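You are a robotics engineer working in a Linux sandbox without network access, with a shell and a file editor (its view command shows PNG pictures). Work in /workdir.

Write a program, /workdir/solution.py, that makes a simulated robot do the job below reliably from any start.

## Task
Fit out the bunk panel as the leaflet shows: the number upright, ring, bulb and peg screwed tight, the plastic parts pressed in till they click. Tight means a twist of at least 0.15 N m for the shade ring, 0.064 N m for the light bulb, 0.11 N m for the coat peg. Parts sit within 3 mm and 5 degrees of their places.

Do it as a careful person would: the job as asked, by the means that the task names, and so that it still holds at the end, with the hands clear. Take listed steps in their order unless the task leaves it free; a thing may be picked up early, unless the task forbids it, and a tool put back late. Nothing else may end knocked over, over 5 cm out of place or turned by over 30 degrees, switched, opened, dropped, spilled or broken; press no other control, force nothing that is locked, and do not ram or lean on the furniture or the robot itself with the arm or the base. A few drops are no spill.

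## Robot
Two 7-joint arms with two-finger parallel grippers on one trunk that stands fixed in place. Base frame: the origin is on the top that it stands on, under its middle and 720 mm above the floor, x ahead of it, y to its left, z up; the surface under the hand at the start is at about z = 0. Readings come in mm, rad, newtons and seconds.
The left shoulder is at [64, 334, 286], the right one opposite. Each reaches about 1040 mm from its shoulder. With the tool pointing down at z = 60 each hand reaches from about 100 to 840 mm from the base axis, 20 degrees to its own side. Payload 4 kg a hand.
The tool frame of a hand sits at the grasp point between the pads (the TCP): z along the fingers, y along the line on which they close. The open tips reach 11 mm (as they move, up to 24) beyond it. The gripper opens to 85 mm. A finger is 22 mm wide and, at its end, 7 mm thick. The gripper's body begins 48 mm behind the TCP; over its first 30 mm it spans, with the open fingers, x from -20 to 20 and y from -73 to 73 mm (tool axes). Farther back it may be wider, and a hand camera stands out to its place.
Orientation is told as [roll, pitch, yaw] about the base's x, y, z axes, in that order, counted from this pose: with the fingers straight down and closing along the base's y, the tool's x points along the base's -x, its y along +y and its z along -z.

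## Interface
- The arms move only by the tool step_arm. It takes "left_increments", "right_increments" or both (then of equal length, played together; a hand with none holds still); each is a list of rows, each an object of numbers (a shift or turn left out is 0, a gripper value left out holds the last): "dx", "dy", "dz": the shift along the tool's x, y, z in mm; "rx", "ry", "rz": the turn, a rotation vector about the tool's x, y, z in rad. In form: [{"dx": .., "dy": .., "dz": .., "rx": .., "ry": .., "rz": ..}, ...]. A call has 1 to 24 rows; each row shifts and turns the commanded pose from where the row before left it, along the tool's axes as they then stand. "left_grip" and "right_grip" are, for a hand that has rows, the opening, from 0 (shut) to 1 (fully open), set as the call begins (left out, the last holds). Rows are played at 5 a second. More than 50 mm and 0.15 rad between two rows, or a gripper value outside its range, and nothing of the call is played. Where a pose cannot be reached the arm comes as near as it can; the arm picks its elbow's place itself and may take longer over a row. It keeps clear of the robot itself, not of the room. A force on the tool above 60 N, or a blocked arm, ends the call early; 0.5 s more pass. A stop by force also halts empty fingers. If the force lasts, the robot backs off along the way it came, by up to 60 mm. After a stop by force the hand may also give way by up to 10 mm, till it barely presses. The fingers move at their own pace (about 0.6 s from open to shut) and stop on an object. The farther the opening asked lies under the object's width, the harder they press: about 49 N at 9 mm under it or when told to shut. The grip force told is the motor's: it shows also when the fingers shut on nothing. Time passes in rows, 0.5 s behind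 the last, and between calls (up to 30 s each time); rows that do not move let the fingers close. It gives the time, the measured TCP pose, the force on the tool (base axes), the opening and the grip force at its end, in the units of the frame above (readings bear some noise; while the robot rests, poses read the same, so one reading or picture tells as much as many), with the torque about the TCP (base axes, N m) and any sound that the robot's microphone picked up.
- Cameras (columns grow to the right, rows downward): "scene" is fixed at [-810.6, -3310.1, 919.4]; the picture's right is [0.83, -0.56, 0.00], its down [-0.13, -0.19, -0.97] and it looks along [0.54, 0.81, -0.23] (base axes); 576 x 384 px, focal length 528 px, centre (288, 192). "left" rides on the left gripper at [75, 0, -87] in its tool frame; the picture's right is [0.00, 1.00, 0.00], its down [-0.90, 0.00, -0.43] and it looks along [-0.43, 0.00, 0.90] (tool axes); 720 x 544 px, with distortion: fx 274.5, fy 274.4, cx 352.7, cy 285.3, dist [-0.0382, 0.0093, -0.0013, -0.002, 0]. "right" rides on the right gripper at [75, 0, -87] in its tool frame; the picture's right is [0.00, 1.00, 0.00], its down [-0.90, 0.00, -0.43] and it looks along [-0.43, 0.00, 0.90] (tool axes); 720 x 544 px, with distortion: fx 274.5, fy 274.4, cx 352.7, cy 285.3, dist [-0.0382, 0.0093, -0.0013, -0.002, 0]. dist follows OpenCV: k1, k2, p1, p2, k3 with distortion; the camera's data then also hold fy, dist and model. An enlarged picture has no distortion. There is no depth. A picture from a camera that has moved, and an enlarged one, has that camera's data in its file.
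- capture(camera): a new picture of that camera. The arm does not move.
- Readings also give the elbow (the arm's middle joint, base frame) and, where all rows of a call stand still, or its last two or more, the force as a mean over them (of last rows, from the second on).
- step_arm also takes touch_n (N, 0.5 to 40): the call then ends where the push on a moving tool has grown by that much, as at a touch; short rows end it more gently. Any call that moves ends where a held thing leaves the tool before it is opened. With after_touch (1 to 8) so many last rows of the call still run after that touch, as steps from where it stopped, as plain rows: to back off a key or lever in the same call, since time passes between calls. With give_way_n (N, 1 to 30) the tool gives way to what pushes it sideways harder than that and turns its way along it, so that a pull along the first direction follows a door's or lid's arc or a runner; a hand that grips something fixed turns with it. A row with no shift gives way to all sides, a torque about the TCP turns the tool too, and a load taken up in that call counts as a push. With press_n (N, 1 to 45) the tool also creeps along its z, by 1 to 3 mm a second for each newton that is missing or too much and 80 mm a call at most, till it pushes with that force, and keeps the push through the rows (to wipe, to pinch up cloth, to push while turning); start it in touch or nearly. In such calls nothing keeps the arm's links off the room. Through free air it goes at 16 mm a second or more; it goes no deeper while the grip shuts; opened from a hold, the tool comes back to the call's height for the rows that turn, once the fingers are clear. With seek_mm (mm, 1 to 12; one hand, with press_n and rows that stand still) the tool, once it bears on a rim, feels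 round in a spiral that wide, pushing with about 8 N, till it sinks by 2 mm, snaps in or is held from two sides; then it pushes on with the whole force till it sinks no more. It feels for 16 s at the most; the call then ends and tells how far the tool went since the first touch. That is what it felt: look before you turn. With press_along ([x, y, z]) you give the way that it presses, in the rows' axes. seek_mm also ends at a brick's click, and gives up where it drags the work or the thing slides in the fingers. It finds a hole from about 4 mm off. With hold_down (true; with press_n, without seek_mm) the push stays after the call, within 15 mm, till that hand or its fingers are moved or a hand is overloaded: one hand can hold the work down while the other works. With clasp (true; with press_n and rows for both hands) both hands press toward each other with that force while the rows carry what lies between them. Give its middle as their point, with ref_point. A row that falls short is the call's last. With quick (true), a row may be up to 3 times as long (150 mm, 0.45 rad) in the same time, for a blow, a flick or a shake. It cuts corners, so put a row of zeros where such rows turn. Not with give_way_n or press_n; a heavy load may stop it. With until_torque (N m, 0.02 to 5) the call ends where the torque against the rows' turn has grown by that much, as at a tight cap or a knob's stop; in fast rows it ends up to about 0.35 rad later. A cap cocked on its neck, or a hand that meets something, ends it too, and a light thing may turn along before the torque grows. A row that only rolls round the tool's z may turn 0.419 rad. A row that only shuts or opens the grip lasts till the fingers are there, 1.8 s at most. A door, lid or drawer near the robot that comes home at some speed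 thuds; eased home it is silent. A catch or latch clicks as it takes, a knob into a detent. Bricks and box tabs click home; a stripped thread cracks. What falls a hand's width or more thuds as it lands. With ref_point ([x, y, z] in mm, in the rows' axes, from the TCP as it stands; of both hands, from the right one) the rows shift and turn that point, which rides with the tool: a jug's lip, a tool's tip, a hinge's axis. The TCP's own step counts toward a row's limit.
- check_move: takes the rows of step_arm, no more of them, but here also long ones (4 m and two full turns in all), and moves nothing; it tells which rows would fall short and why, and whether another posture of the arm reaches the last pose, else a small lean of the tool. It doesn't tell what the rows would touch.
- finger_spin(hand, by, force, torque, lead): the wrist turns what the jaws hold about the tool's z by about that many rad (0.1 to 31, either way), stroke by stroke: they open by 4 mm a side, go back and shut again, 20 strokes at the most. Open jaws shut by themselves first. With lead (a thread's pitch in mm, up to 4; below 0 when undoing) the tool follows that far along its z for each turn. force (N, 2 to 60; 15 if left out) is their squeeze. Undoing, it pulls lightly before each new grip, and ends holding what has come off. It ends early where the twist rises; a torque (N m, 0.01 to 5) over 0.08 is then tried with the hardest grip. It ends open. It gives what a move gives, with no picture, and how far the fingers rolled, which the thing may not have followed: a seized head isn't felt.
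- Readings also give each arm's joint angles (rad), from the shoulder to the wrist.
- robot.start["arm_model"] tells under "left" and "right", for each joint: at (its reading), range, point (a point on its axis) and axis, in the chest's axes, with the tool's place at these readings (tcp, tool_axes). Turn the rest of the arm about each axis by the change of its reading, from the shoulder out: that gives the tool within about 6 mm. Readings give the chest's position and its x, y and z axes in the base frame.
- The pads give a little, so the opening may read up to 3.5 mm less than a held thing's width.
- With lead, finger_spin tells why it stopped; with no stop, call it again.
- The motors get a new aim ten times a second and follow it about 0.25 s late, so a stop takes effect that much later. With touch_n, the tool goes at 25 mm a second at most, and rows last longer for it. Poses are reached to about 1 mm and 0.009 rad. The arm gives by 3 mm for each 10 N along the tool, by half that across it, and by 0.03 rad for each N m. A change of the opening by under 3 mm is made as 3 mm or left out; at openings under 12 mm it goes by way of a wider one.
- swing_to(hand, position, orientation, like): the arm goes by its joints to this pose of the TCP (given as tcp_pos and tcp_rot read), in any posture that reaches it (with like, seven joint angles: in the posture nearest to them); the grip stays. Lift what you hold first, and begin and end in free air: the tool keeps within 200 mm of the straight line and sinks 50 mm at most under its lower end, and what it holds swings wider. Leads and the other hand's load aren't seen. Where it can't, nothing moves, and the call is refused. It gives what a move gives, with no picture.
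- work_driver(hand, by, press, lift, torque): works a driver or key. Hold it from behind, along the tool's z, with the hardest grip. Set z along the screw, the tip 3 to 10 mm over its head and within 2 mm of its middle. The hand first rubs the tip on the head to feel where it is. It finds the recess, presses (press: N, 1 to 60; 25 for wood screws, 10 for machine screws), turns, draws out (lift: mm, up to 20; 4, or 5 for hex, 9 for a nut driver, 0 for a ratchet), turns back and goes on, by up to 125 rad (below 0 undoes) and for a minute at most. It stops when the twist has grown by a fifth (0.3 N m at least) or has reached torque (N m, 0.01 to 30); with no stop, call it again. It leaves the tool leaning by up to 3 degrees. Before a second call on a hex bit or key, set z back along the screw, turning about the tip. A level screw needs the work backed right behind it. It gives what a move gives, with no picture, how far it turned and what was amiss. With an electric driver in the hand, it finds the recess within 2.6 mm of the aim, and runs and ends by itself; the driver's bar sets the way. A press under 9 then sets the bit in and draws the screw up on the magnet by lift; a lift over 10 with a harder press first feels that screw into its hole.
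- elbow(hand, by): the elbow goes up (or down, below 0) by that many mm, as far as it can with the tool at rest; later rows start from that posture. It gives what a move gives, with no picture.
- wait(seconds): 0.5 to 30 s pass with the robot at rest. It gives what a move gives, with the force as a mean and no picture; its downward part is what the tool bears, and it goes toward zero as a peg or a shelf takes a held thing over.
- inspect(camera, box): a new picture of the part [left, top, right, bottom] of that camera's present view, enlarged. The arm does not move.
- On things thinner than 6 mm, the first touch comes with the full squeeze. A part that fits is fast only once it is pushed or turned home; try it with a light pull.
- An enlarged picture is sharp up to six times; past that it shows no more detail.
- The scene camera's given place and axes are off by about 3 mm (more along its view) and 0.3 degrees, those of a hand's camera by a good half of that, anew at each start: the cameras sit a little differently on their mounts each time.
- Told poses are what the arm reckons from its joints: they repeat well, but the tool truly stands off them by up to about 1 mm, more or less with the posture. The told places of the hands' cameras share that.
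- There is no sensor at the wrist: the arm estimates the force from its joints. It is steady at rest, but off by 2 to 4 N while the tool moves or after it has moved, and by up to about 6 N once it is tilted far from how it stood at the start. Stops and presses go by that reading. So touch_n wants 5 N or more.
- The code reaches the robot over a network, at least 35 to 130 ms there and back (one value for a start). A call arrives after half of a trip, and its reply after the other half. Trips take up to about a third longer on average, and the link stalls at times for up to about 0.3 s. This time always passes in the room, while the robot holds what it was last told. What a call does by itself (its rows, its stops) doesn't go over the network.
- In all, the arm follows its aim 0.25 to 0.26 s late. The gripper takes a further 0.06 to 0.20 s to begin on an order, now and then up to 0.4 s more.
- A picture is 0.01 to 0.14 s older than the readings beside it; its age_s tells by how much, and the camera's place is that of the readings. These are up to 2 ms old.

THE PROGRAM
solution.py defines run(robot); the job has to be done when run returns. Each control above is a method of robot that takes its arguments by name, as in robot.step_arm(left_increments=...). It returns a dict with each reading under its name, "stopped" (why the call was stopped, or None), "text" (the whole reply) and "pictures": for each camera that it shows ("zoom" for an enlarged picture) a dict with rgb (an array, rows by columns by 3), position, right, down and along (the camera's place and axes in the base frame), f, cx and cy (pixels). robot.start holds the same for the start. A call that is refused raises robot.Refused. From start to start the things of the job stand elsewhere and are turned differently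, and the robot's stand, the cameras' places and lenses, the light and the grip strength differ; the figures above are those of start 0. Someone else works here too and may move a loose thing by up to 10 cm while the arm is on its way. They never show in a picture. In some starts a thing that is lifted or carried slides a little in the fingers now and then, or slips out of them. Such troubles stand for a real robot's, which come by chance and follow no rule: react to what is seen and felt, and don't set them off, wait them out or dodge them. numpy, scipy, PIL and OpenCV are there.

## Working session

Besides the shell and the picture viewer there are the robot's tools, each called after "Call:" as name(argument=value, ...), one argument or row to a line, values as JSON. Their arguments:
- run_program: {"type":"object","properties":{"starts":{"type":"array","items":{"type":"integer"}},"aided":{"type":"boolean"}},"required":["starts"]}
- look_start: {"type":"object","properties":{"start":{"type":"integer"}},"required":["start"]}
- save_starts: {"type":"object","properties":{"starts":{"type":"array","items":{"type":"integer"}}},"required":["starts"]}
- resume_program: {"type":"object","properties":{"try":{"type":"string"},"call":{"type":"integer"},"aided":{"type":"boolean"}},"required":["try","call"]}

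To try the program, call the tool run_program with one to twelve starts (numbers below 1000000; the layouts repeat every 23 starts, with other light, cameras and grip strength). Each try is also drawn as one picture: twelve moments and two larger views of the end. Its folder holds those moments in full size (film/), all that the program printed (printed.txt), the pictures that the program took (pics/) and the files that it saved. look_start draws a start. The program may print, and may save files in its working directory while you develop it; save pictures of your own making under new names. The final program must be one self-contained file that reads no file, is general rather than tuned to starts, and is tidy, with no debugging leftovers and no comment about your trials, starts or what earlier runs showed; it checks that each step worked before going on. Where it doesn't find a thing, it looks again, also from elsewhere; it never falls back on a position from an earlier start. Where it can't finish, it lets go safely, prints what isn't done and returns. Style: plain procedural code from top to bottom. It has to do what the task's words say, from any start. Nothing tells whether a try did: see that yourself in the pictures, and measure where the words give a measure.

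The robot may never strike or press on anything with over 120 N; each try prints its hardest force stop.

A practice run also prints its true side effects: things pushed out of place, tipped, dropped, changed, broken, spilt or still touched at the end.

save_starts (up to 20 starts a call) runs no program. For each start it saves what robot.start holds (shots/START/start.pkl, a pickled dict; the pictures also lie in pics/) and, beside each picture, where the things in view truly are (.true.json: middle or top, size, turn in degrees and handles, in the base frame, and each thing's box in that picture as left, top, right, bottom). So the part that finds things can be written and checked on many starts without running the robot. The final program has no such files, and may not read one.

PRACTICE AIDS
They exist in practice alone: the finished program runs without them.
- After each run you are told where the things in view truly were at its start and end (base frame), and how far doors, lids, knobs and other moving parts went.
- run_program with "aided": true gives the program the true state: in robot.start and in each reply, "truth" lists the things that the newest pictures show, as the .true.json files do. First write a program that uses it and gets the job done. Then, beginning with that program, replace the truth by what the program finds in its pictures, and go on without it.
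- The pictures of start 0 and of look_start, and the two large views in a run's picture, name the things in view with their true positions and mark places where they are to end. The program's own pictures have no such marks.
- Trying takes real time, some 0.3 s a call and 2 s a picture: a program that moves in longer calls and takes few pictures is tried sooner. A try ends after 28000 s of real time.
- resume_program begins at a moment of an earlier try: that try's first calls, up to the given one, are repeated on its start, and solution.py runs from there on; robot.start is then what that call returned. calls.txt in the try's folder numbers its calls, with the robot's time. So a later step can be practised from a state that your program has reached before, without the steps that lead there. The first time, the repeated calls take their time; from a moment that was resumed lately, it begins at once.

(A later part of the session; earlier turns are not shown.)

```bash
cd /workdir && for s in 58 59 60 61 62 63 64 65 66 67 68 69; do echo -n "$s "; grep -A20 "first_look" runs/023_start$s/log.txt | grep "missing" | cut -c1-130; grep -A3 "first_look" runs/023_start$s/log.txt | grep panel; done; python3 dev/lg.py 023_start65 39 212 -v | cut -c1-200
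```

```text
58 {'left': '(-1.5 -1.1 -1.2 | 0.1 -0.1 0.1)', 'right': '(-2.1 0.6 2.1 | 0.0 -0.1 -0.0)'} missing [] cpu 41.8
   panel (345.7 -94.3 0.0 | 0.0 0.0 -91.7)
59 {'left': '(-0.5 0.5 -4.1 | -0.2 -0.1 0.1)', 'right': '(-0.8 -2.0 2.2 | 0.1 -0.1 0.0)'} missing [] cpu 28.6
   panel (316.4 -201.4 0.0 | 0.0 0.0 -90.6)
60 {'left': '(1.7 -0.9 2.5 | -0.1 0.0 -0.0)', 'right': '(0.6 0.3 1.9 | -0.0 0.2 -0.2)'} missing [] cpu 46.7
   panel (288.7 -0.0 0.0 | 0.0 0.0 -89.2)
61 {'left': '(1.5 1.5 0.8 | -0.0 0.1 0.1)', 'right': '(-0.7 0.7 2.5 | 0.1 0.0 0.0)'} missing [] cpu 35.9
   panel (310.7 -87.4 0.0 | 0.0 0.0 -91.5)
62 {'left': '(-0.9 -1.3 -4.6 | 0.0 0.2 -0.2)', 'right': '(-1.7 -1.2 1.8 | 0.0 -0.2 0.0)'} missing [] cpu 31.4
   panel (270.3 61.1 0.0 | 0.0 0.0 -90.1)
63 {'left': '(0.2 1.9 1.2 | 0.1 0.1 0.0)', 'right': '(-2.0 -0.7 -0.3 | -0.2 -0.0 -0.1)'} missing [] cpu 41.2
   panel (224.3 71.9 0.0 | 0.0 0.0 8.3)
64 {'left': '(0.6 -0.1 -1.2 | 0.1 -0.0 -0.0)', 'right': '(-0.0 -1.0 0.3 | -0.2 -0.1 0.1)'} missing [] cpu 34.6
   panel (311.7 217.0 0.0 | 0.0 0.0 -89.5)
65 {'left': '(3.0 -1.1 1.2 | -0.0 -0.4 0.2)', 'right': '(-1.2 2.1 4.1 | 0.1 0.0 -0.1)'} missing [] cpu 37.7
   panel (297.8 104.4 0.0 | 0.0 0.0 -89.2)
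66 {'left': '(0.0 0.1 3.7 | 0.1 0.0 0.1)', 'right': '(1.1 2.1 -1.2 | -0.1 0.0 0.2)'} missing [] cpu 31.2
   panel (258.5 48.5 0.0 | 0.0 0.0 -4.2)
67 {'left': '(-0.8 0.8 -4.2 | 0.0 -0.0 -0.1)', 'right': '(0.5 -1.6 1.7 | -0.1 0.1 -0.0)'} missing [] cpu 30.3
   panel (303.4 105.1 0.0 | 0.0 0.0 -92.0)
68 {'left': '(-0.5 -0.7 3.0 | 0.2 0.2 -0.1)', 'right': '(-0.7 0.5 2.2 | -0.2 0.0 -0.0)'} missing [] cpu 38.4
   panel (295.1 99.9 0.0 | 0.0 0.0 -90.0)
69 {'left': '(1.2 0.3 -0.6 | 0.0 0.1 -0.0)', 'right': '(-1.2 -0.9 -0.1 | -0.1 -0.1 -0.0)'} missing [] cpu 26.0
   panel (342.7 -206.8 0.0 | 0.0 0.0 -91.6)
39  first_look
39 95s ===== holder
42  seen_again holder True a0.87 (400.8 -196.7 -1 | 0 0 91.2) -> (401 -198.3 0.5 | 0 0 90.5)
42  look_from_aside holder True (401 -198.3 0.5 | 0 0 90.5)
45  seen_again holder True a0.93 (401 -198.3 0.5 | 0 0 90.5) -> (400.5 -197.8 0.3 | -0.1 -0.1 103.7)
45  approach holder right cost 2.9 open 42 lean 0/0 base panel from (400.5 -197.8 0.3 | 0 0 90.5) to (342.4 203.1 10 | 0 0 -179.2)
47   r 12 {touch_n: 9} -> [399.9,-197.5,50.1] F [0.4,0.3,-0.1] gap 42.4 0
49  low_way 18 poses z 71 87 94 94 88 88 72 90 90
53  held holder a0.80 (-0.5 0.9 0.4 | 0.2 0.4 0.2)
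54  base panel a0.92 change (2.1 0.4 0.4 | 0 0 -0.1)
54  base panel a0.97 change (0.2 0.1 -0.6 | 0 0 0)
56   r 8 {touch_n: 7} F [0.5,1,0] gap 25.1 51.2 part(-99.7 46.2 11.5 | -0.5 0 -90.1) @8 touch
57   r 6 {press_n: 15} F [-1,-1.6,13.4] gap 25.1 51.5 part(-99.8 46.3 11.3 | -0.6 0 -90.1)
58   r 6 {press_n: 30} F [-0.6,-2.6,28] gap 25.1 51.5 part(-100.4 46.4 11.1 | -1 0.4 -90.3)
59   r 4 {press_n: 18} F [1.5,0.1,17.6] gap 25.1 51.8 part(-100.1 46.4 11.2 | -1 0.4 -90.3)
60   r 4 {press_n: 9} F [2,3.1,8] gap 25.1 51.2 part(-100.1 46.3 11.2 | -0.9 0.2 -90.2)
61   r 4 {press_n: 3} F [1.8,1.3,3.4] gap 25.1 51.9 part(-99.9 46.1 11.3 | -0.5 0.1 -90.4)
68   r 9 {touch_n: 7} -> [342.8,202.6,83.3] F [0.3,-1,1] gap 0 42.2 @8 touch
69   r 6 {press_n: 15} -> [342.9,203,83.2] F [-1.3,-4,14.9] gap 0 43.6
70   r 6 {press_n: 30} -> [343.2,203.3,82.9] F [-1.2,-3.5,28.7] gap 0 43.6
71   r 6 {press_n: 45} -> [342.6,202.8,81.9] F [-1.7,-3.6,44.7] gap 0 43.4 {heard: snap}
72   r 4 {press_n: 30} -> [342.6,202.8,82] F [2.3,3,29.9] gap 0 43.8
73   r 4 {press_n: 18} -> [342.6,202.8,82] F [2.4,4.2,18.9] gap 0 43.9
74   r 4 {press_n: 9} -> [342.7,202.7,82] F [2.2,4,10.4] gap 0 43.8
75   r 4 {press_n: 3} -> [341.8,201,82.2] F [1.7,2,3.5] gap 0 43.9
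79  base panel a0.85 change (-0.8 -0.1 0.5 | 0 0 0)
79  base panel a0.96 change (-1.3 -0.1 -0.6 | -0.1 0 0)
79  seated holder 0.87 (-0.1 -0.1 0.6 | -0.2 0 -0.3)
79 190s ===== shade
79  plan_staging shade left cost 3.1 open 74 lean 15/15 base None from (310.3 -351.9 -2.9 | 0 0 4.8) to (340 -300 0 | 0 0 0)
87  seen_again shade True a0.92 (310.3 -351.9 -2.9 | 0 0 4.8) -> (311.5 -357.4 2.3 | 0 0 -0.7)
87  approach shade left cost 3.1 open 74 lean 15/15 base None from (311.5 -357.4 2.3 | 0 0 -0.7) to (340 -300 0 | 0 0 0)
89   l 13 {touch_n: 9} -> [310.5,-352.8,30.3] F [-0.2,0.3,1.3] gap 74.5 0.1
90   l 3 {left_grip: 0.546} -> [310.5,-352.7,29.8] F [0,0.2,-0.8] gap 46.4 0.1 @3 the held thing left the tool
92  take TROUBLE the fingers missed the shade
92  PRINT Trying again: the fingers missed the shade.
104  best_match shade [94,97,104] table 0.30 (334.5 -352.7 0.6 | 0 0 3.7) space 0.24 (334.8 -353.9 -0.4 | 2.9 12.3 -14.8)
104  find_again shade(334.5 -352.7 0.6 | 0 0 3.7)
104 240s ===== shade
107  seen_again shade True a0.92 (334.5 -352.7 0.6 | 0 0 3.7) -> (334.9 -353.2 0.6 | 0 -0.1 4.9)
107  approach shade right cost 3.7 open 74 lean 0/0 base panel from (334.9 -353.2 0.6 | 0 -0.1 4.9) to (342.5 202.9 31.7 | 0.1 0 75.9)
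109   r 12 {touch_n: 9} -> [334.5,-353.1,23.8] F [0.3,0.5,-0.1] gap 74.5 0.2
111  low_way 24 poses z 44 38 56 60 61 61 61 99
115  held shade a0.87 (-0.5 0.5 0.2 | 0 0.2 0.1)
116  base panel a0.82 change (2 0.3 0.4 | 0 0 0)
116  base panel a0.80 change (0.1 -0.1 -1.1 | 0 -0.1 0)
118   r 13 {touch_n: 7} F [-0.4,0.9,0.6] gap 56.7 49 part(-99.3 46.1 33.5 | 0.2 0 165.5) @13 touch
119   r 6 {press_n: 15} F [-1.7,-2.3,14] gap 56.7 49.3 part(-99.5 46.2 33.3 | 0.1 -0.3 165.5)
120   r 4 {press_n: 9} F [-0.6,0.1,7.5] gap 56.7 49.3 part(-99.5 46.2 33.3 | 0.1 -0.3 165.5)
121   r 4 {press_n: 3} F [0.4,2.3,3.1] gap 56.7 49.8 part(-99.5 46.2 33.3 | 0.1 -0.3 165.4)
125  base panel a0.72 change (-0.8 0.2 0.4 | -0.1 0.1 0.1)
125  base panel a0.85 change (-0.9 -0.1 -0.2 | 0.2 -0.1 0)
125  seated shade 0.91 (0 -0.2 1 | 0.2 -0.2 -0.6)
125 276s ===== ring
131  seen_again ring True a0.81 (432.7 375.5 -2 | 0 0 11.4) -> (436.4 372.2 0.7 | 0 0 11.7)
131  approach ring left cost 4.5 open 53 lean 0/0 base panel from (436.4 372.2 0.7 | 0 0 11.7) to (342.9 202.5 33.4 | 0 -0.1 -29.1)
133   l 13 {touch_n: 9} -> [436.6,372,36.4] F [1.9,-0.8,0.6] gap 52.4 0.2
135  low_way 9 poses z 57 57 51 67 80 96 108 112 112
140  held ring a0.83 (0.2 2.2 -0.7 | 0.2 0.6 0.1)
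141  base panel a0.70 change (1.1 3.7 0.9 | 0 0.3 -0.2)
141  base panel a0.72 change (0.2 0 0 | 0.1 0.1 0)
143  held ring a0.82 (0.3 -0.8 0.2 | 0.1 0 0)
144  base panel a0.76 change (-0.1 0.4 0 | 0 -0.1 0)
144  base panel a0.74 change (-0.1 -0.2 -0.1 | 0 0 0)
146   l 12 {touch_n: 7} F [0.3,-0.5,1.9] gap 36.7 54.4 part(-98.1 46 40.2 | 0.2 -0.1 59.9) @11 touch
149   finger_spin l 0 {by: 20,force: 20,torque: 0.25,lead: 2} -> [341.6,204.1,73.2] F [-0.3,0.7,1.2] gap 54.3 0.2 {fingers rolled: 16.755,strokes: 6}
150   finger_spin l 0 {by: 20,force: 20,torque: 0.25,lead: 2} -> [341.8,204.2,72.5] F [-0.1,-0.3,0.1] gap 54.8 0.2 TIGHT {fingers rolled: 2.077,strokes: 3}
154  base panel a0.85 change (0.2 -8.2 0.6 | 0 -0.3 0.1)
154  base panel a0.81 change (0.3 0 -0.1 | -0.1 0.2 0.1)
154  seated ring 0.90 (-0.2 0.8 0 | 0.5 -0.3 0.3)
154 402s ===== bulb
154  plan_staging bulb left cost 10 open 54 lean 21/52 base stand from (447.4 -63.4 5.6 | 0 71 -101.3) to (381 -115 4.6 | 0.1 0.1 -105.7)
157  seen_again bulb True a0.85 (447.4 -63.4 5.6 | 0 71 -101.3) -> (451.4 -61 8.5 | 0 71.1 -101.1)
157  approach bulb left cost 10 open 54 lean 21/52 base stand from (451.4 -61 8.5 | 0 71.1 -101.1) to (381 -115 4.6 | 0.1 0.1 -105.7)
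159   l 13 {touch_n: 9} -> [440.4,-112.6,32.4] F [1,-0.3,0.8] gap 54.8 0
161  low_way 19 poses z 53 58 84 84 66 70 72 72 95 95
170  held bulb a0.56 (-0.9 2.1 1.5 | -1.3 -5.9 1.2)
170  base stand a0.82 change (4.2 0.3 -3.1 | 0 0.1 -0.4)
170  base stand a0.82 change (0 0 0 | 0 0 0)
172  held bulb a0.60 (-0.8 1 1.1 | -0.7 0 0.6)
172  base stand a0.83 change (-0.1 0.2 0.2 | 0 0 -0.1)
172  base stand a0.83 change (0 0 0 | 0 0 0)
174   l 9 {touch_n: 7} F [1.1,0.5,4] gap 44 29.7 part(217.7 88.1 2.8 | 0.5 -0.1 -17)
176 444s ===== bulb
182  seen_again bulb True a0.96 (384.9 -113.5 1.7 | 0 0 -106.1) -> (378.6 -122 4.7 | 0 0 -109)
184  seen_again bulb True a0.97 (378.6 -122 4.7 | 0 0 -109) -> (378.6 -122 4.7 | 0 0 -109)
184  approach bulb right cost 1.4 open 61 lean 0/0 base panel from (378.6 -122 4.7 | 0 0 -109) to (338.6 200.7 38.9 | 0 0.2 -74.1)
186   r 13 {touch_n: 9} -> [378.2,-121.9,59.9] F [0.9,-1.7,0] gap 61.6 0
188  low_way 14 poses z 96 96 96 71 70 70 70 70 70 72 97 122 129 129
191  held bulb a0.75 (-3.8 -0.1 0.4 | 1.1 -3.9 0.1)
192  base panel a0.80 change (-1.5 4.1 -0.5 | 0 -0.3 0)
192  base panel a0.73 change (0.1 0 0.1 | 0 0 0.1)
194  held bulb a0.76 (-0.1 -0.5 -0.3 | 0.4 -0.1 0)
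195  base panel a0.83 change (-0.3 0 -0.1 | 0 0.1 -0.1)
195  base panel a0.77 change (0 0 -0.2 | 0.1 -0.1 0)
197   r 11 {touch_n: 7} F [1,-0.3,1.9] gap 44.8 30.1 part(-99.2 45.8 58.1 | -0.1 0.2 15.2) @5 touch
198   r 6 {press_n: 12} F [-0.2,-2.2,12.4] gap 44.8 29.8 part(-100.1 46.2 58 | 0.1 0.5 15.2)
199   r 6 {press_n: 10,seek_mm: 4} F [0.8,-0.1,0.8] gap 44.8 28.9 part(-103.4 46.5 28.9 | 2.5 1.9 15.1) @6 it sank and bears again,or is held from two sides {the right tool went since the first touch:
200   r 4 {press_n: 3} F [0.7,-0.7,3.3] gap 44.8 29.3 part(-104.1 46.8 29.1 | 2.6 2 15.1)
203   finger_spin r 0 {by: 20,force: 20,torque: 0.1,lead: 2.8} -> [342.8,208.1,83.2] F [1.3,-0.8,0.8] gap 0 43 the grip shut on nothing {fingers rolled: 3.142,strokes: 2}
204   finger_spin r 0 {by: 20,force: 20,torque: 0.1,lead: 2.8} -> [342.8,208.2,83.2] F [1,-0.7,0.7] gap 0 43.9 the jaws are shut,and hold nothing
205   finger_spin r 0 {by: 20,force: 20,torque: 0.1,lead: 2.8} -> [342.8,208.2,83.2] F [1,-0.8,0.7] gap 0 43.5 the jaws are shut,and hold nothing
206   finger_spin r 0 {by: 20,force: 20,torque: 0.1,lead: 2.8} -> [342.8,208.2,83.2] F [1.2,-0.8,1] gap 0 43.2 the jaws are shut,and hold nothing
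207   finger_spin r 0 {by: -9.142,force: 40,lead: -2.8} -> [342.8,208.2,83.2] F [1.2,-0.6,0.9] gap 0 43.1 the jaws are shut,and hold nothing
209  seat_part TROUBLE the bulb did not screw on
209  PRINT Trying again: the bulb did not screw on.
```

```bash
cd /workdir; ls; wc -l src/*.py
```

```text
dev
log.txt
mk.sh
pics
runs
shots
solution.py
src
start0
summ.py
summ.txt
v
   85 src/a_head.py
  159 src/b_shapes.py
  182 src/c_vision.py
  193 src/c_wfind.py
  142 src/d_kin.py
  276 src/e_travel.py
  212 src/f_look.py
  213 src/g_plan.py
  309 src/h_handle.py
  234 src/i_fit.py
 2005 total
```

```bash
cd /workdir; cat src/a_head.py src/b_shapes.py
```

```text
"""Fit out the bunk panel as the leaflet shows.

Lengths are in mm and angles in rad. A pose is a 4 x 4 matrix in the base frame.
Each part is modelled by convex solids and is found by matching that model to pictures from the
hand cameras. A part is stood upright where needed, taken from above and measured in the fingers
before it is pressed or screwed home.
"""
from functools import lru_cache
from itertools import islice, product
from types import SimpleNamespace

import cv2
import numpy as np
from scipy.optimize import least_squares
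from scipy.spatial import ConvexHull
from scipy.spatial.distance import cdist
from scipy.spatial.transform import Rotation

X, Y, Z = np.eye(3)
HANDS = ("left", "right")


class Trouble(Exception):
    """A step did not go as planned."""


# ---------------------------------------------------------------- poses

def shift(x=0.0, y=0.0, z=0.0):
    pose = np.eye(4)
    pose[:3, 3] = x, y, z
    return pose


def turn(axis, angle=1.0):
    pose = np.eye(4)
    pose[:3, :3] = cv2.Rodrigues(np.asarray(axis, float) * angle)[0]
    return pose


def inverse(pose):
    return np.linalg.inv(pose)


def apply(pose, points):
    return np.asarray(points, float) @ pose[:3, :3].T + pose[:3, 3]


def unit(vector):
    return vector / np.maximum(np.linalg.norm(vector, axis=-1, keepdims=True), 1e-9)


def rotation_between(a, b):
    """The rotation vector, in the axes of a, that turns pose a into pose b."""
    return Rotation.from_matrix(a[:3, :3].T @ b[:3, :3]).as_rotvec()


def distance(a, b):
    return float(np.linalg.norm(a[:3, 3] - b[:3, 3]))


def angle_between(a, b):
    return float(np.arccos(np.clip((np.sum(a[:3, :3] * b[:3, :3]) - 1) / 2, -1, 1)))


def heading_of(pose):
    return np.arctan2(pose[1, 0], pose[0, 0])


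def between(a, b, share):
    """The pose part of the way along the straight move from a to b."""
    return shift(*((b[:3, 3] - a[:3, 3]) * share)) @ a @ turn(rotation_between(a, b), share)


def wrap(angle):
    return (angle + np.pi) % (2 * np.pi) - np.pi


def nudge(step):
    """A pose from a shift and a rotation vector."""
    return shift(*step[:3]) @ turn(step[3:])


DOWN = turn(Y, np.pi)


# ---------------------------------------------------------------- shapes

def box(length, width, low, high, x=0.0, y=0.0):
    return np.array([[x + i * length / 2, y + j * width / 2, z]
                     for i in (-1, 1) for j in (-1, 1) for z in (low, high)])


def plug(length, width, high):
    """A box with a lead-in chamfer at its foot."""
    return np.vstack([box(length, width, 1.5, high), box(length - 3, width - 3, 0, 1.5)])


def circle(radius, z, x=0.0, y=0.0, corners=32):
    angles = np.arange(corners) * 2 * np.pi / corners
    return np.column_stack([x + radius * np.cos(angles), y + radius * np.sin(angles), np.full(corners, z)])


def lathe(*profile):
    return np.vstack([circle(radius, z) for radius, z in profile])


def rectangle(length, width, z, x=0.0, y=0.0):
    return box(length, width, z, z, x, y)[[0, 4, 6, 2]]


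def plate(outline, thickness, across):
    """An upright plate from its outline; it is thin along the axis numbered `across`."""
    return np.vstack([np.insert(np.array(outline, float), across, side * thickness / 2, axis=1) for side in (-1, 1)])


def solid(points):
    hull = ConvexHull(points)
    return SimpleNamespace(points=hull.points[hull.vertices], planes=np.unique(hull.equations.round(5), axis=0))


def creases(points):
    """The edges of a convex solid: both ends and the normals of both faces."""
    hull = ConvexHull(points)
    normals = hull.equations[:, :3]
    for i, neighbours in enumerate(hull.neighbors):
        for corner, j in enumerate(neighbours):
            if i < j and normals[i] @ normals[j] < 0.9999:
                yield *hull.points[np.delete(hull.simplices[i], corner)], normals[i], normals[j]


def lying(corners, middle, axis, angle):
    """A body turned over by this angle, resting on the level with its middle over the origin."""
    pose = turn(axis, angle)
    x, y, _ = apply(pose, middle)
    return shift(-x, -y, -apply(pose, corners)[:, 2].min()) @ pose


def stable_rests(corners, middle, symmetry):
    """The ways in which a body can lie on a level top."""
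    angles, rests = np.radians(np.arange(360)), []
    for axis in (Y,) if symmetry >= 4 else (Y, X):
        ups = Rotation.from_rotvec(-angles[:, None] * axis).apply(Z)
        height = ((middle - corners) @ ups.T).max(axis=0)
        lowest = np.all([height <= np.roll(height, i) for i in range(-10, 11)], axis=0)
        for i in np.flatnonzero(lowest):
            if (symmetry == 1 or i <= 180) and (axis is Y or i % 180):
                rests.append(lying(corners, middle, axis, angles[i]))
    return rests


def shape(colour, symmetry, solids, marks=(), holes=(), spacing=1.5):
    """A model from convex solids, with outlines of marks and holes on its level faces.

    `symmetry` tells how many times in a full turn about its z it looks the same.
    """
    edges = [edge for points in solids for edge in creases(points)]
    for line in (*marks, *holes):
        normal = Z if line[0, 2] > 0 else -Z
        edges += [(a, b, normal, normal) for a, b in zip(line, np.roll(line, 1, axis=0))]
    samples = []
    for a, b, first, second in edges:
        count = max(1, int(np.linalg.norm(b - a) / spacing) - 1)
        samples += [(a + (b - a) * t, unit(b - a), first, second) for t in np.arange(1, count + 1) / (count + 1)]
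    corners = np.vstack(solids)
    middle = np.average([points.mean(axis=0) for points in solids], axis=0,
                        weights=[ConvexHull(points).volume for points in solids])
    return SimpleNamespace(colour=colour, symmetry=symmetry, solids=[solid(points) for points in solids],
                           holes=list(holes), edges=np.array(samples), corners=corners, middle=middle,
                           radius=np.linalg.norm(corners - middle, axis=1).max(),
                           rests=stable_rests(corners, middle, symmetry))


ROUND = 24
PANEL_TOP = 24.0
LAMP_AT, TILE_AT, FRAME_AT, STUD_AT = (-98.0, 46.0), (-28.0, 50.0), (72.0, 48.0), (0.0, -78.0)
SLOT_X, SLOT_Y, BAY_PITCH = 85.0, -54.0, 29.0
MODULES = ("orange module", "blue module", "black module")
BRACKETS = ("left bracket", "right bracket")

MODULE_BODY = np.vstack([box(24, 32, 1.5, 28.5), box(21, 29, 0, 30)])
END_FOR_END = shift(z=30) @ turn(Y, np.pi)
GLOBE = [(22.5 * np.cos(a), 53.5 + 22.5 * np.sin(a)) for a in np.radians(np.arange(-78, 79, 13))]
SEVEN = np.array([[-9.4, 12.4, 23], [9.5, 12.4, 23], [9.5, 8.1, 23], [0.5, -12.6, 23], [-5.6, -12.6, 23],
                  [3.2, 7.4, 23], [-9.4, 7.4, 23]])
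BRACKET = shape("brown", 1, [
    plug(9, 40, 15),
    plate([(-30, 15), (13, 15), (13, 71), (3, 71), (-30, 27)], 9, 0),
    plate([(13, 15), (23, 15), (23, 43), (13, 43)], 9, 0),
    plate([(23, 15), (34, 15), (34, 71), (23, 71)], 9, 0)])

SHAPES = {
    "leaflet": shape("paper", 2, [plate([(-96, 0), (96, 0), (0, 265)], 420, 0)], spacing=8.0),
    "panel": shape("pine", 1, [box(300, 200, 0, PANEL_TOP), lathe((3, 24), (3, 36)) + [*STUD_AT, 0]], spacing=3.0, holes=[
        rectangle(28.6, 28.6, PANEL_TOP, *LAMP_AT), rectangle(28.6, 28.6, PANEL_TOP, *TILE_AT),
        rectangle(92.6, 42.6, PANEL_TOP, *FRAME_AT), rectangle(9.6, 40.6, PANEL_TOP, -SLOT_X, SLOT_Y),
        rectangle(9.6, 40.6, PANEL_TOP, SLOT_X, SLOT_Y)]),
    "block": shape("tan", 2, [box(244, 144, 0, 18)], spacing=4.0),
    "ledge": shape("teal", 2, [
        plate([(-115, 28), (115, 28), (115, 58), (105, 68), (-105, 68), (-115, 58)], 9, 1),
        box(160, 9, 0, 28), box(25, 9, 0, 28, -102.5), box(25, 9, 0, 28, 102.5)], spacing=3.0),
    **{name: BRACKET for name in BRACKETS},
    "cover": shape("white", 2, [np.vstack([box(114, 58, 0, 11), box(112, 56, 0, 12)])], spacing=2.0,
                   holes=[rectangle(83.6, 33.6, 12)]),
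    "frame": shape("grey", 2, [plug(92, 42, 14), box(108, 54, 14, 17)], spacing=2.0,
                   holes=[rectangle(24.6, 32.6, 17, i * BAY_PITCH) for i in (-1, 0, 1)]),
    "shade": shape("green", ROUND, [lathe((28.3, 0), (29.4, 13))], marks=[circle(13.4, 0), circle(27.3, 13)],
                   holes=[circle(13.4, 2)]),
    "tile": shape("red", 4, [plug(28, 28, 12), box(35.5, 35.5, 12.3, 22.7)]),
    "holder": shape("black", 4, [plug(28, 28, 14), lathe((24, 14), (24, 21), (23, 22)),
                                 lathe((13, 22), (13, 46.8), (11.8, 48))], marks=[circle(9, 48)]),
    **{name: shape(name.split()[0], 2, [MODULE_BODY]) for name in MODULES},
    "stand": shape("pine", 4, [box(48, 48, 0, 22)], holes=[rectangle(15.3, 15.3, 22)]),
    "bulb": shape("white", ROUND, [lathe((3, 0), (6.7, 3.3), (6.7, 20.8)), lathe((8.3, 20.8), (18.3, 42)),
                                   lathe(*GLOBE, (0.5, 76))], spacing=3.0),
    "ring": shape("white", ROUND, [lathe((18.6, 0), (18.6, 22))], holes=[circle(13.3, 22)]),
    "peg": shape("brown", ROUND, [lathe((11, 0), (11, 14), (8.3, 23)),
                                  lathe((8.3, 23), (15, 27), (15, 37), (12, 40))]),
}
SHAPES["bulb"].rests = [shift(z=4)] + [lying(SHAPES["bulb"].corners, SHAPES["bulb"].middle, Y, np.radians(angle))
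                                       for angle in (71, 98)]
for slim in (BRACKET, SHAPES["ledge"]):
    slim.rests = [np.eye(4)] + [rest for rest in slim.rests if abs(rest[2, 2]) < 0.9]
for fixed in ("leaflet", "panel", "block", "stand"):
    SHAPES[fixed].rests = [np.eye(4)]

MAST = [lathe((51, 0), (51, 55)), box(90, 76, 50, 90), box(210, 58, 85, 110, -31),
        np.vstack([circle(18, 105), circle(30, 780, -170)])]
COLUMNS = [lathe(*profile) + [60, y, 0] for y in (-330, 330) for profile in (((48, 0), (48, 200)), ((50, 170), (85, 250), (85, 340)))]
FIXTURES = shape(None, 1, MAST + COLUMNS, spacing=100.0)


def tip_reach(gap):
    """How far the finger tips stand out beyond the TCP at this opening."""
    return 11 + 57.15 * (np.sqrt(1 - ((gap / 2 - 5.3) / 57.15) ** 2) - 0.759)


def gripper_solids(gap):
    """The pads, fingers, links and palm in the tool's frame."""
    tip, half = tip_reach(gap), gap / 2
    right = [box(22, 7.5, tip - 38, tip, 0, half + 3.5), box(15, 8, tip - 45, tip - 6, 0, half + 11),
             np.vstack([box(40, 38, tip - 48, tip - 40, 0, half + 15), box(40, 66, -76, -75, 0, 38)])]
    return [solid(points * [1, side, 1]) for points in right for side in (-1, 1)] + [solid(box(32, 64, -76, -49))]
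```

```bash
cd /workdir; cat src/c_vision.py
```

```text
# ---------------------------------------------------------------- pictures

def project(picture, points):
    local = (points - picture.pose[:3, 3]) @ picture.pose[:3, :3]
    return picture.f * local[..., :2] / np.maximum(local[..., 2:], 5.0) + picture.centre


def on_level(picture, pixel, height):
    """Where the ray through a pixel meets the level at this height."""
    ray = picture.pose[:3, :3] @ np.r_[(np.asarray(pixel) - picture.centre) / picture.f, 1.0]
    return picture.pose[:3, 3] + ray * (height - picture.pose[2, 3]) / min(ray[2], -0.05)


def camera_pose(data):
    pose = np.eye(4)
    pose[:3] = np.column_stack([data["right"], data["down"], data["along"], data["position"]])
    return pose


def lens_of(data):
    return SimpleNamespace(size=np.array(data["rgb"].shape[1::-1], float), f=data["f"],
                           centre=np.array([data["cx"], data["cy"]]))


def take_picture(job, hand, points=None, margin=0.0):
    """An undistorted picture from a hand: its whole view, or enlarged round these points."""
    lens = job.lenses[hand]
    size = lens.size
    low, high = np.zeros(2), size
    if points is not None:
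        view = SimpleNamespace(pose=tool_pose(job, hand) @ job.mount[hand], f=lens.f, centre=lens.centre)
        pixels = np.clip(project(view, np.vstack([points + s * margin * a for a in (X, Y) for s in (-1, 1)])), 0, size)
        half = size / 2 * np.clip(np.max(np.ptp(pixels, axis=0) / size) * 1.1, 0.18, 1)
        middle = np.clip((pixels.min(axis=0) + pixels.max(axis=0)) / 2, half, size - half)
        low, high = middle - half, middle + half
    data = job.robot.inspect(camera=hand, box=[int(v) for v in (*low, *high)])["pictures"]["zoom"]
    told = camera_pose(data)
    job.eyes.append(told[:3, 3])
    return SimpleNamespace(rgb=np.asarray(data["rgb"], np.float32), f=data["f"], told=told, hand=hand,
                           centre=np.array([data["cx"], data["cy"]]) - 0.5, pose=told @ job.camera_error[hand],
                           tool=told @ inverse(job.mount[hand]), gripper=gripper_solids(finger_gap(job, hand)),
                           colours=None)


def paint(mask, pixels, value):
    corners = cv2.convexHull(np.clip(pixels * 8, -1e6, 1e6).round().astype(np.int32))
    cv2.fillConvexPoly(mask, corners, value, shift=3)


def paint_solids(mask, picture, solids, pose, value):
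    for body in solids:
        points = apply(pose, body.points)
        ahead = (points - picture.pose[:3, 3]) @ picture.pose[:3, 2] > 5
        if ahead.sum() > 2:
            paint(mask, project(picture, points[ahead]), value)


# ---------------------------------------------------------------- measuring by edges

def hidden(eye, points, solids, pose, swell):
    """Which points these solids, grown by `swell` mm, hide from the eye."""
    eye, points = apply(inverse(pose), eye), apply(inverse(pose), points)
    result = np.zeros(len(points), bool)
    for body in solids:
        height = body.planes[:, :3] @ eye + body.planes[:, 3] - swell
        rate = (points - eye) @ body.planes[:, :3].T
        crossing = -height / np.where(np.abs(rate) < 1e-9, 1e-9, rate)
        enters = np.where(rate < 0, crossing, 0).max(axis=1)
        leaves = np.where(rate >= 0, crossing, 1).min(axis=1)
        result |= enters < np.minimum(leaves, 1)
    return result


def visible_edges(model, pose, picture, others):
    """Points on the model's edges that the picture shows, the edges' normals there, and weights."""
    points, along, first, second = model.edges.transpose(1, 0, 2)
    eye = picture.pose[:3, 3]
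    sight = unit(apply(inverse(pose), eye) - points)
    facing_first, facing_second = np.sum(sight * first, axis=1), np.sum(sight * second, axis=1)
    bend = np.sum(first * second, axis=1)
    outline, drawn = facing_first * facing_second < 0, bend > 0.99995
    inner = ((bend < 0.85) | drawn) & (facing_first > 0.1) & (facing_second > 0.1)
    chosen = np.flatnonzero(outline | inner)
    places = apply(pose, points[chosen])
    pixels = project(picture, places)
    keep = np.all((pixels > 6) & (pixels < np.array(picture.rgb.shape[1::-1]) - 6), axis=1)
    chosen, places = chosen[keep], places[keep]
    beside = apply(pose, points[chosen] + 0.3 * unit(first[chosen] + second[chosen]))
    keep = ~hidden(eye, beside, model.solids, pose, 0.0)
    keep &= ~hidden(eye, places, picture.gripper, picture.tool, 0.8)
    for other, other_pose in others:
        keep &= ~hidden(eye, beside, other.solids, other_pose, 0.1)
    chosen, places = chosen[keep], places[keep]
    tangent = unit(project(picture, apply(pose, points[chosen] + along[chosen])) - project(picture, places))
    return points[chosen], tangent[:, ::-1] * [1, -1], np.where(outline | drawn, 1.0, 0.5)[chosen]


def edge_strength(picture, pixels, normals, offsets):
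    """The change of colour across each edge point, at these offsets along its normal."""
    def colours(across):
        total = 0
        for along in (-3, -1.5, 0, 1.5, 3):
            at = (pixels + along * normals[:, ::-1] * [1, -1])[:, None] + across[:, None] * normals[:, None]
            total += cv2.remap(picture.rgb, at.astype(np.float32), None, cv2.INTER_LINEAR,
                               borderMode=cv2.BORDER_REPLICATE)
        return total / 5
    return np.linalg.norm(colours(offsets + 1.0) - colours(offsets - 1.0), axis=2)


def match_edges(model, pose, picture, others, reach):
    """Pair the model's visible edge points with the picture's edges within `reach` mm."""
    points, normals, weights = visible_edges(model, pose, picture, others)
    if len(points) < 5:
        return None
    places = apply(pose, points)
    pixels = project(picture, places)
    scale = picture.f / np.median((places - picture.pose[:3, 3]) @ picture.pose[:3, 2])
    span = max(reach * scale, 2.0)
    offsets = np.linspace(-span, span, 41)
    strength = edge_strength(picture, pixels, normals, offsets)
    before, here, after = strength[:, :-2], strength[:, 1:-1], strength[:, 2:]
    worth = ((here >= before) & (here > after)) * here / (here + 25) * np.exp(-2 * (offsets[1:-1] / span) ** 2)
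    best = np.arange(len(points)), worth.argmax(axis=1)
    fine = (after[best] - before[best]) / np.maximum(4 * here[best] - 2 * before[best] - 2 * after[best], 1e-6)
    found = offsets[1:-1][best[1]] + np.clip(fine, -0.5, 0.5) * (offsets[1] - offsets[0])
    clear = (worth[best] > 0) * here[best] ** 2 / (here[best] ** 2 + 10 ** 2)
    return SimpleNamespace(picture=picture, points=points, normals=normals, weights=weights, clear=clear, scale=scale,
                           span=span, strength=strength, level=np.sum(pixels * normals, axis=1), found=found)


def edge_shift(match, pose):
    """How many pixels each matched point moves along its normal when the model takes this pose."""
    return np.sum(project(match.picture, apply(pose, match.points)) * match.normals, axis=1) - match.level


def measure(model, pose, pictures, spread, others=(), axes=np.eye(4), reach=4.0):
    """Fit a model's edges to pictures.

    `spread` tells how far the given pose may be off, in shift and turn about these axes.
    Gives the pose and the share of the model's edges that the pictures bear out.
    """
    frame = axes.copy()
    frame[:3, 3] = apply(pose, model.middle)

    def posed(step):
        return frame @ nudge(step * spread) @ inverse(frame) @ pose

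    def linearised(step, within):
        matches = [m for m in (match_edges(model, posed(step), p, others, within) for p in pictures) if m]
        probes = [posed(step + 0.01 * e) for e in np.eye(6)]
        return matches, [np.column_stack([edge_shift(m, probe) for probe in probes]) / 0.01 for m in matches]

    step = np.zeros(6)
    matches, slopes = linearised(step, reach)
    random = np.random.default_rng(0)
    for width in (0.8, 0.4, 0.2, 0.1):
        trials = step + width * random.normal(size=(500, 6)) * np.linspace(0, 1, 500)[:, None] ** 0.3
        score = -0.003 * np.sum(trials ** 2, axis=1)
        for m, slope in zip(matches, slopes):
            soft = cv2.GaussianBlur(m.strength / (m.strength + 25), (0, 1), 0.3 + 2.5 * width)
            index = np.clip(np.rint(20 + 20 * trials @ slope.T / m.span), 0, 40).astype(int)
            score += soft[np.arange(len(soft)), index] @ m.weights / sum(k.weights.sum() for k in matches)
        step = trials[score.argmax()]
    agreement = 0.0
    for within in (reach / 2.5, 1.0, 0.8):
        matches, slopes = linearised(step, within)
        if not matches:
            return pose, 0.0
        slope = np.vstack([s / m.scale for m, s in zip(matches, slopes)])
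        wanted = np.concatenate([m.found / m.scale for m in matches])
        trust = np.concatenate([m.weights * m.clear for m in matches])
        noise = np.concatenate([np.full(len(m.found), max(0.3, 0.8 / m.scale, within / 3)) for m in matches])
        change = np.zeros(6)
        for _ in range(6):
            closeness = 1 / (1 + ((wanted - slope @ change) / noise) ** 2)
            weight = trust * closeness ** 2 / noise ** 2
            change = np.linalg.solve(slope.T * weight @ slope + np.eye(6), slope.T @ (weight * wanted) - step)
        step = step + change
        agreement = float(trust @ closeness / sum(m.weights.sum() for m in matches))
    return posed(step), agreement
```

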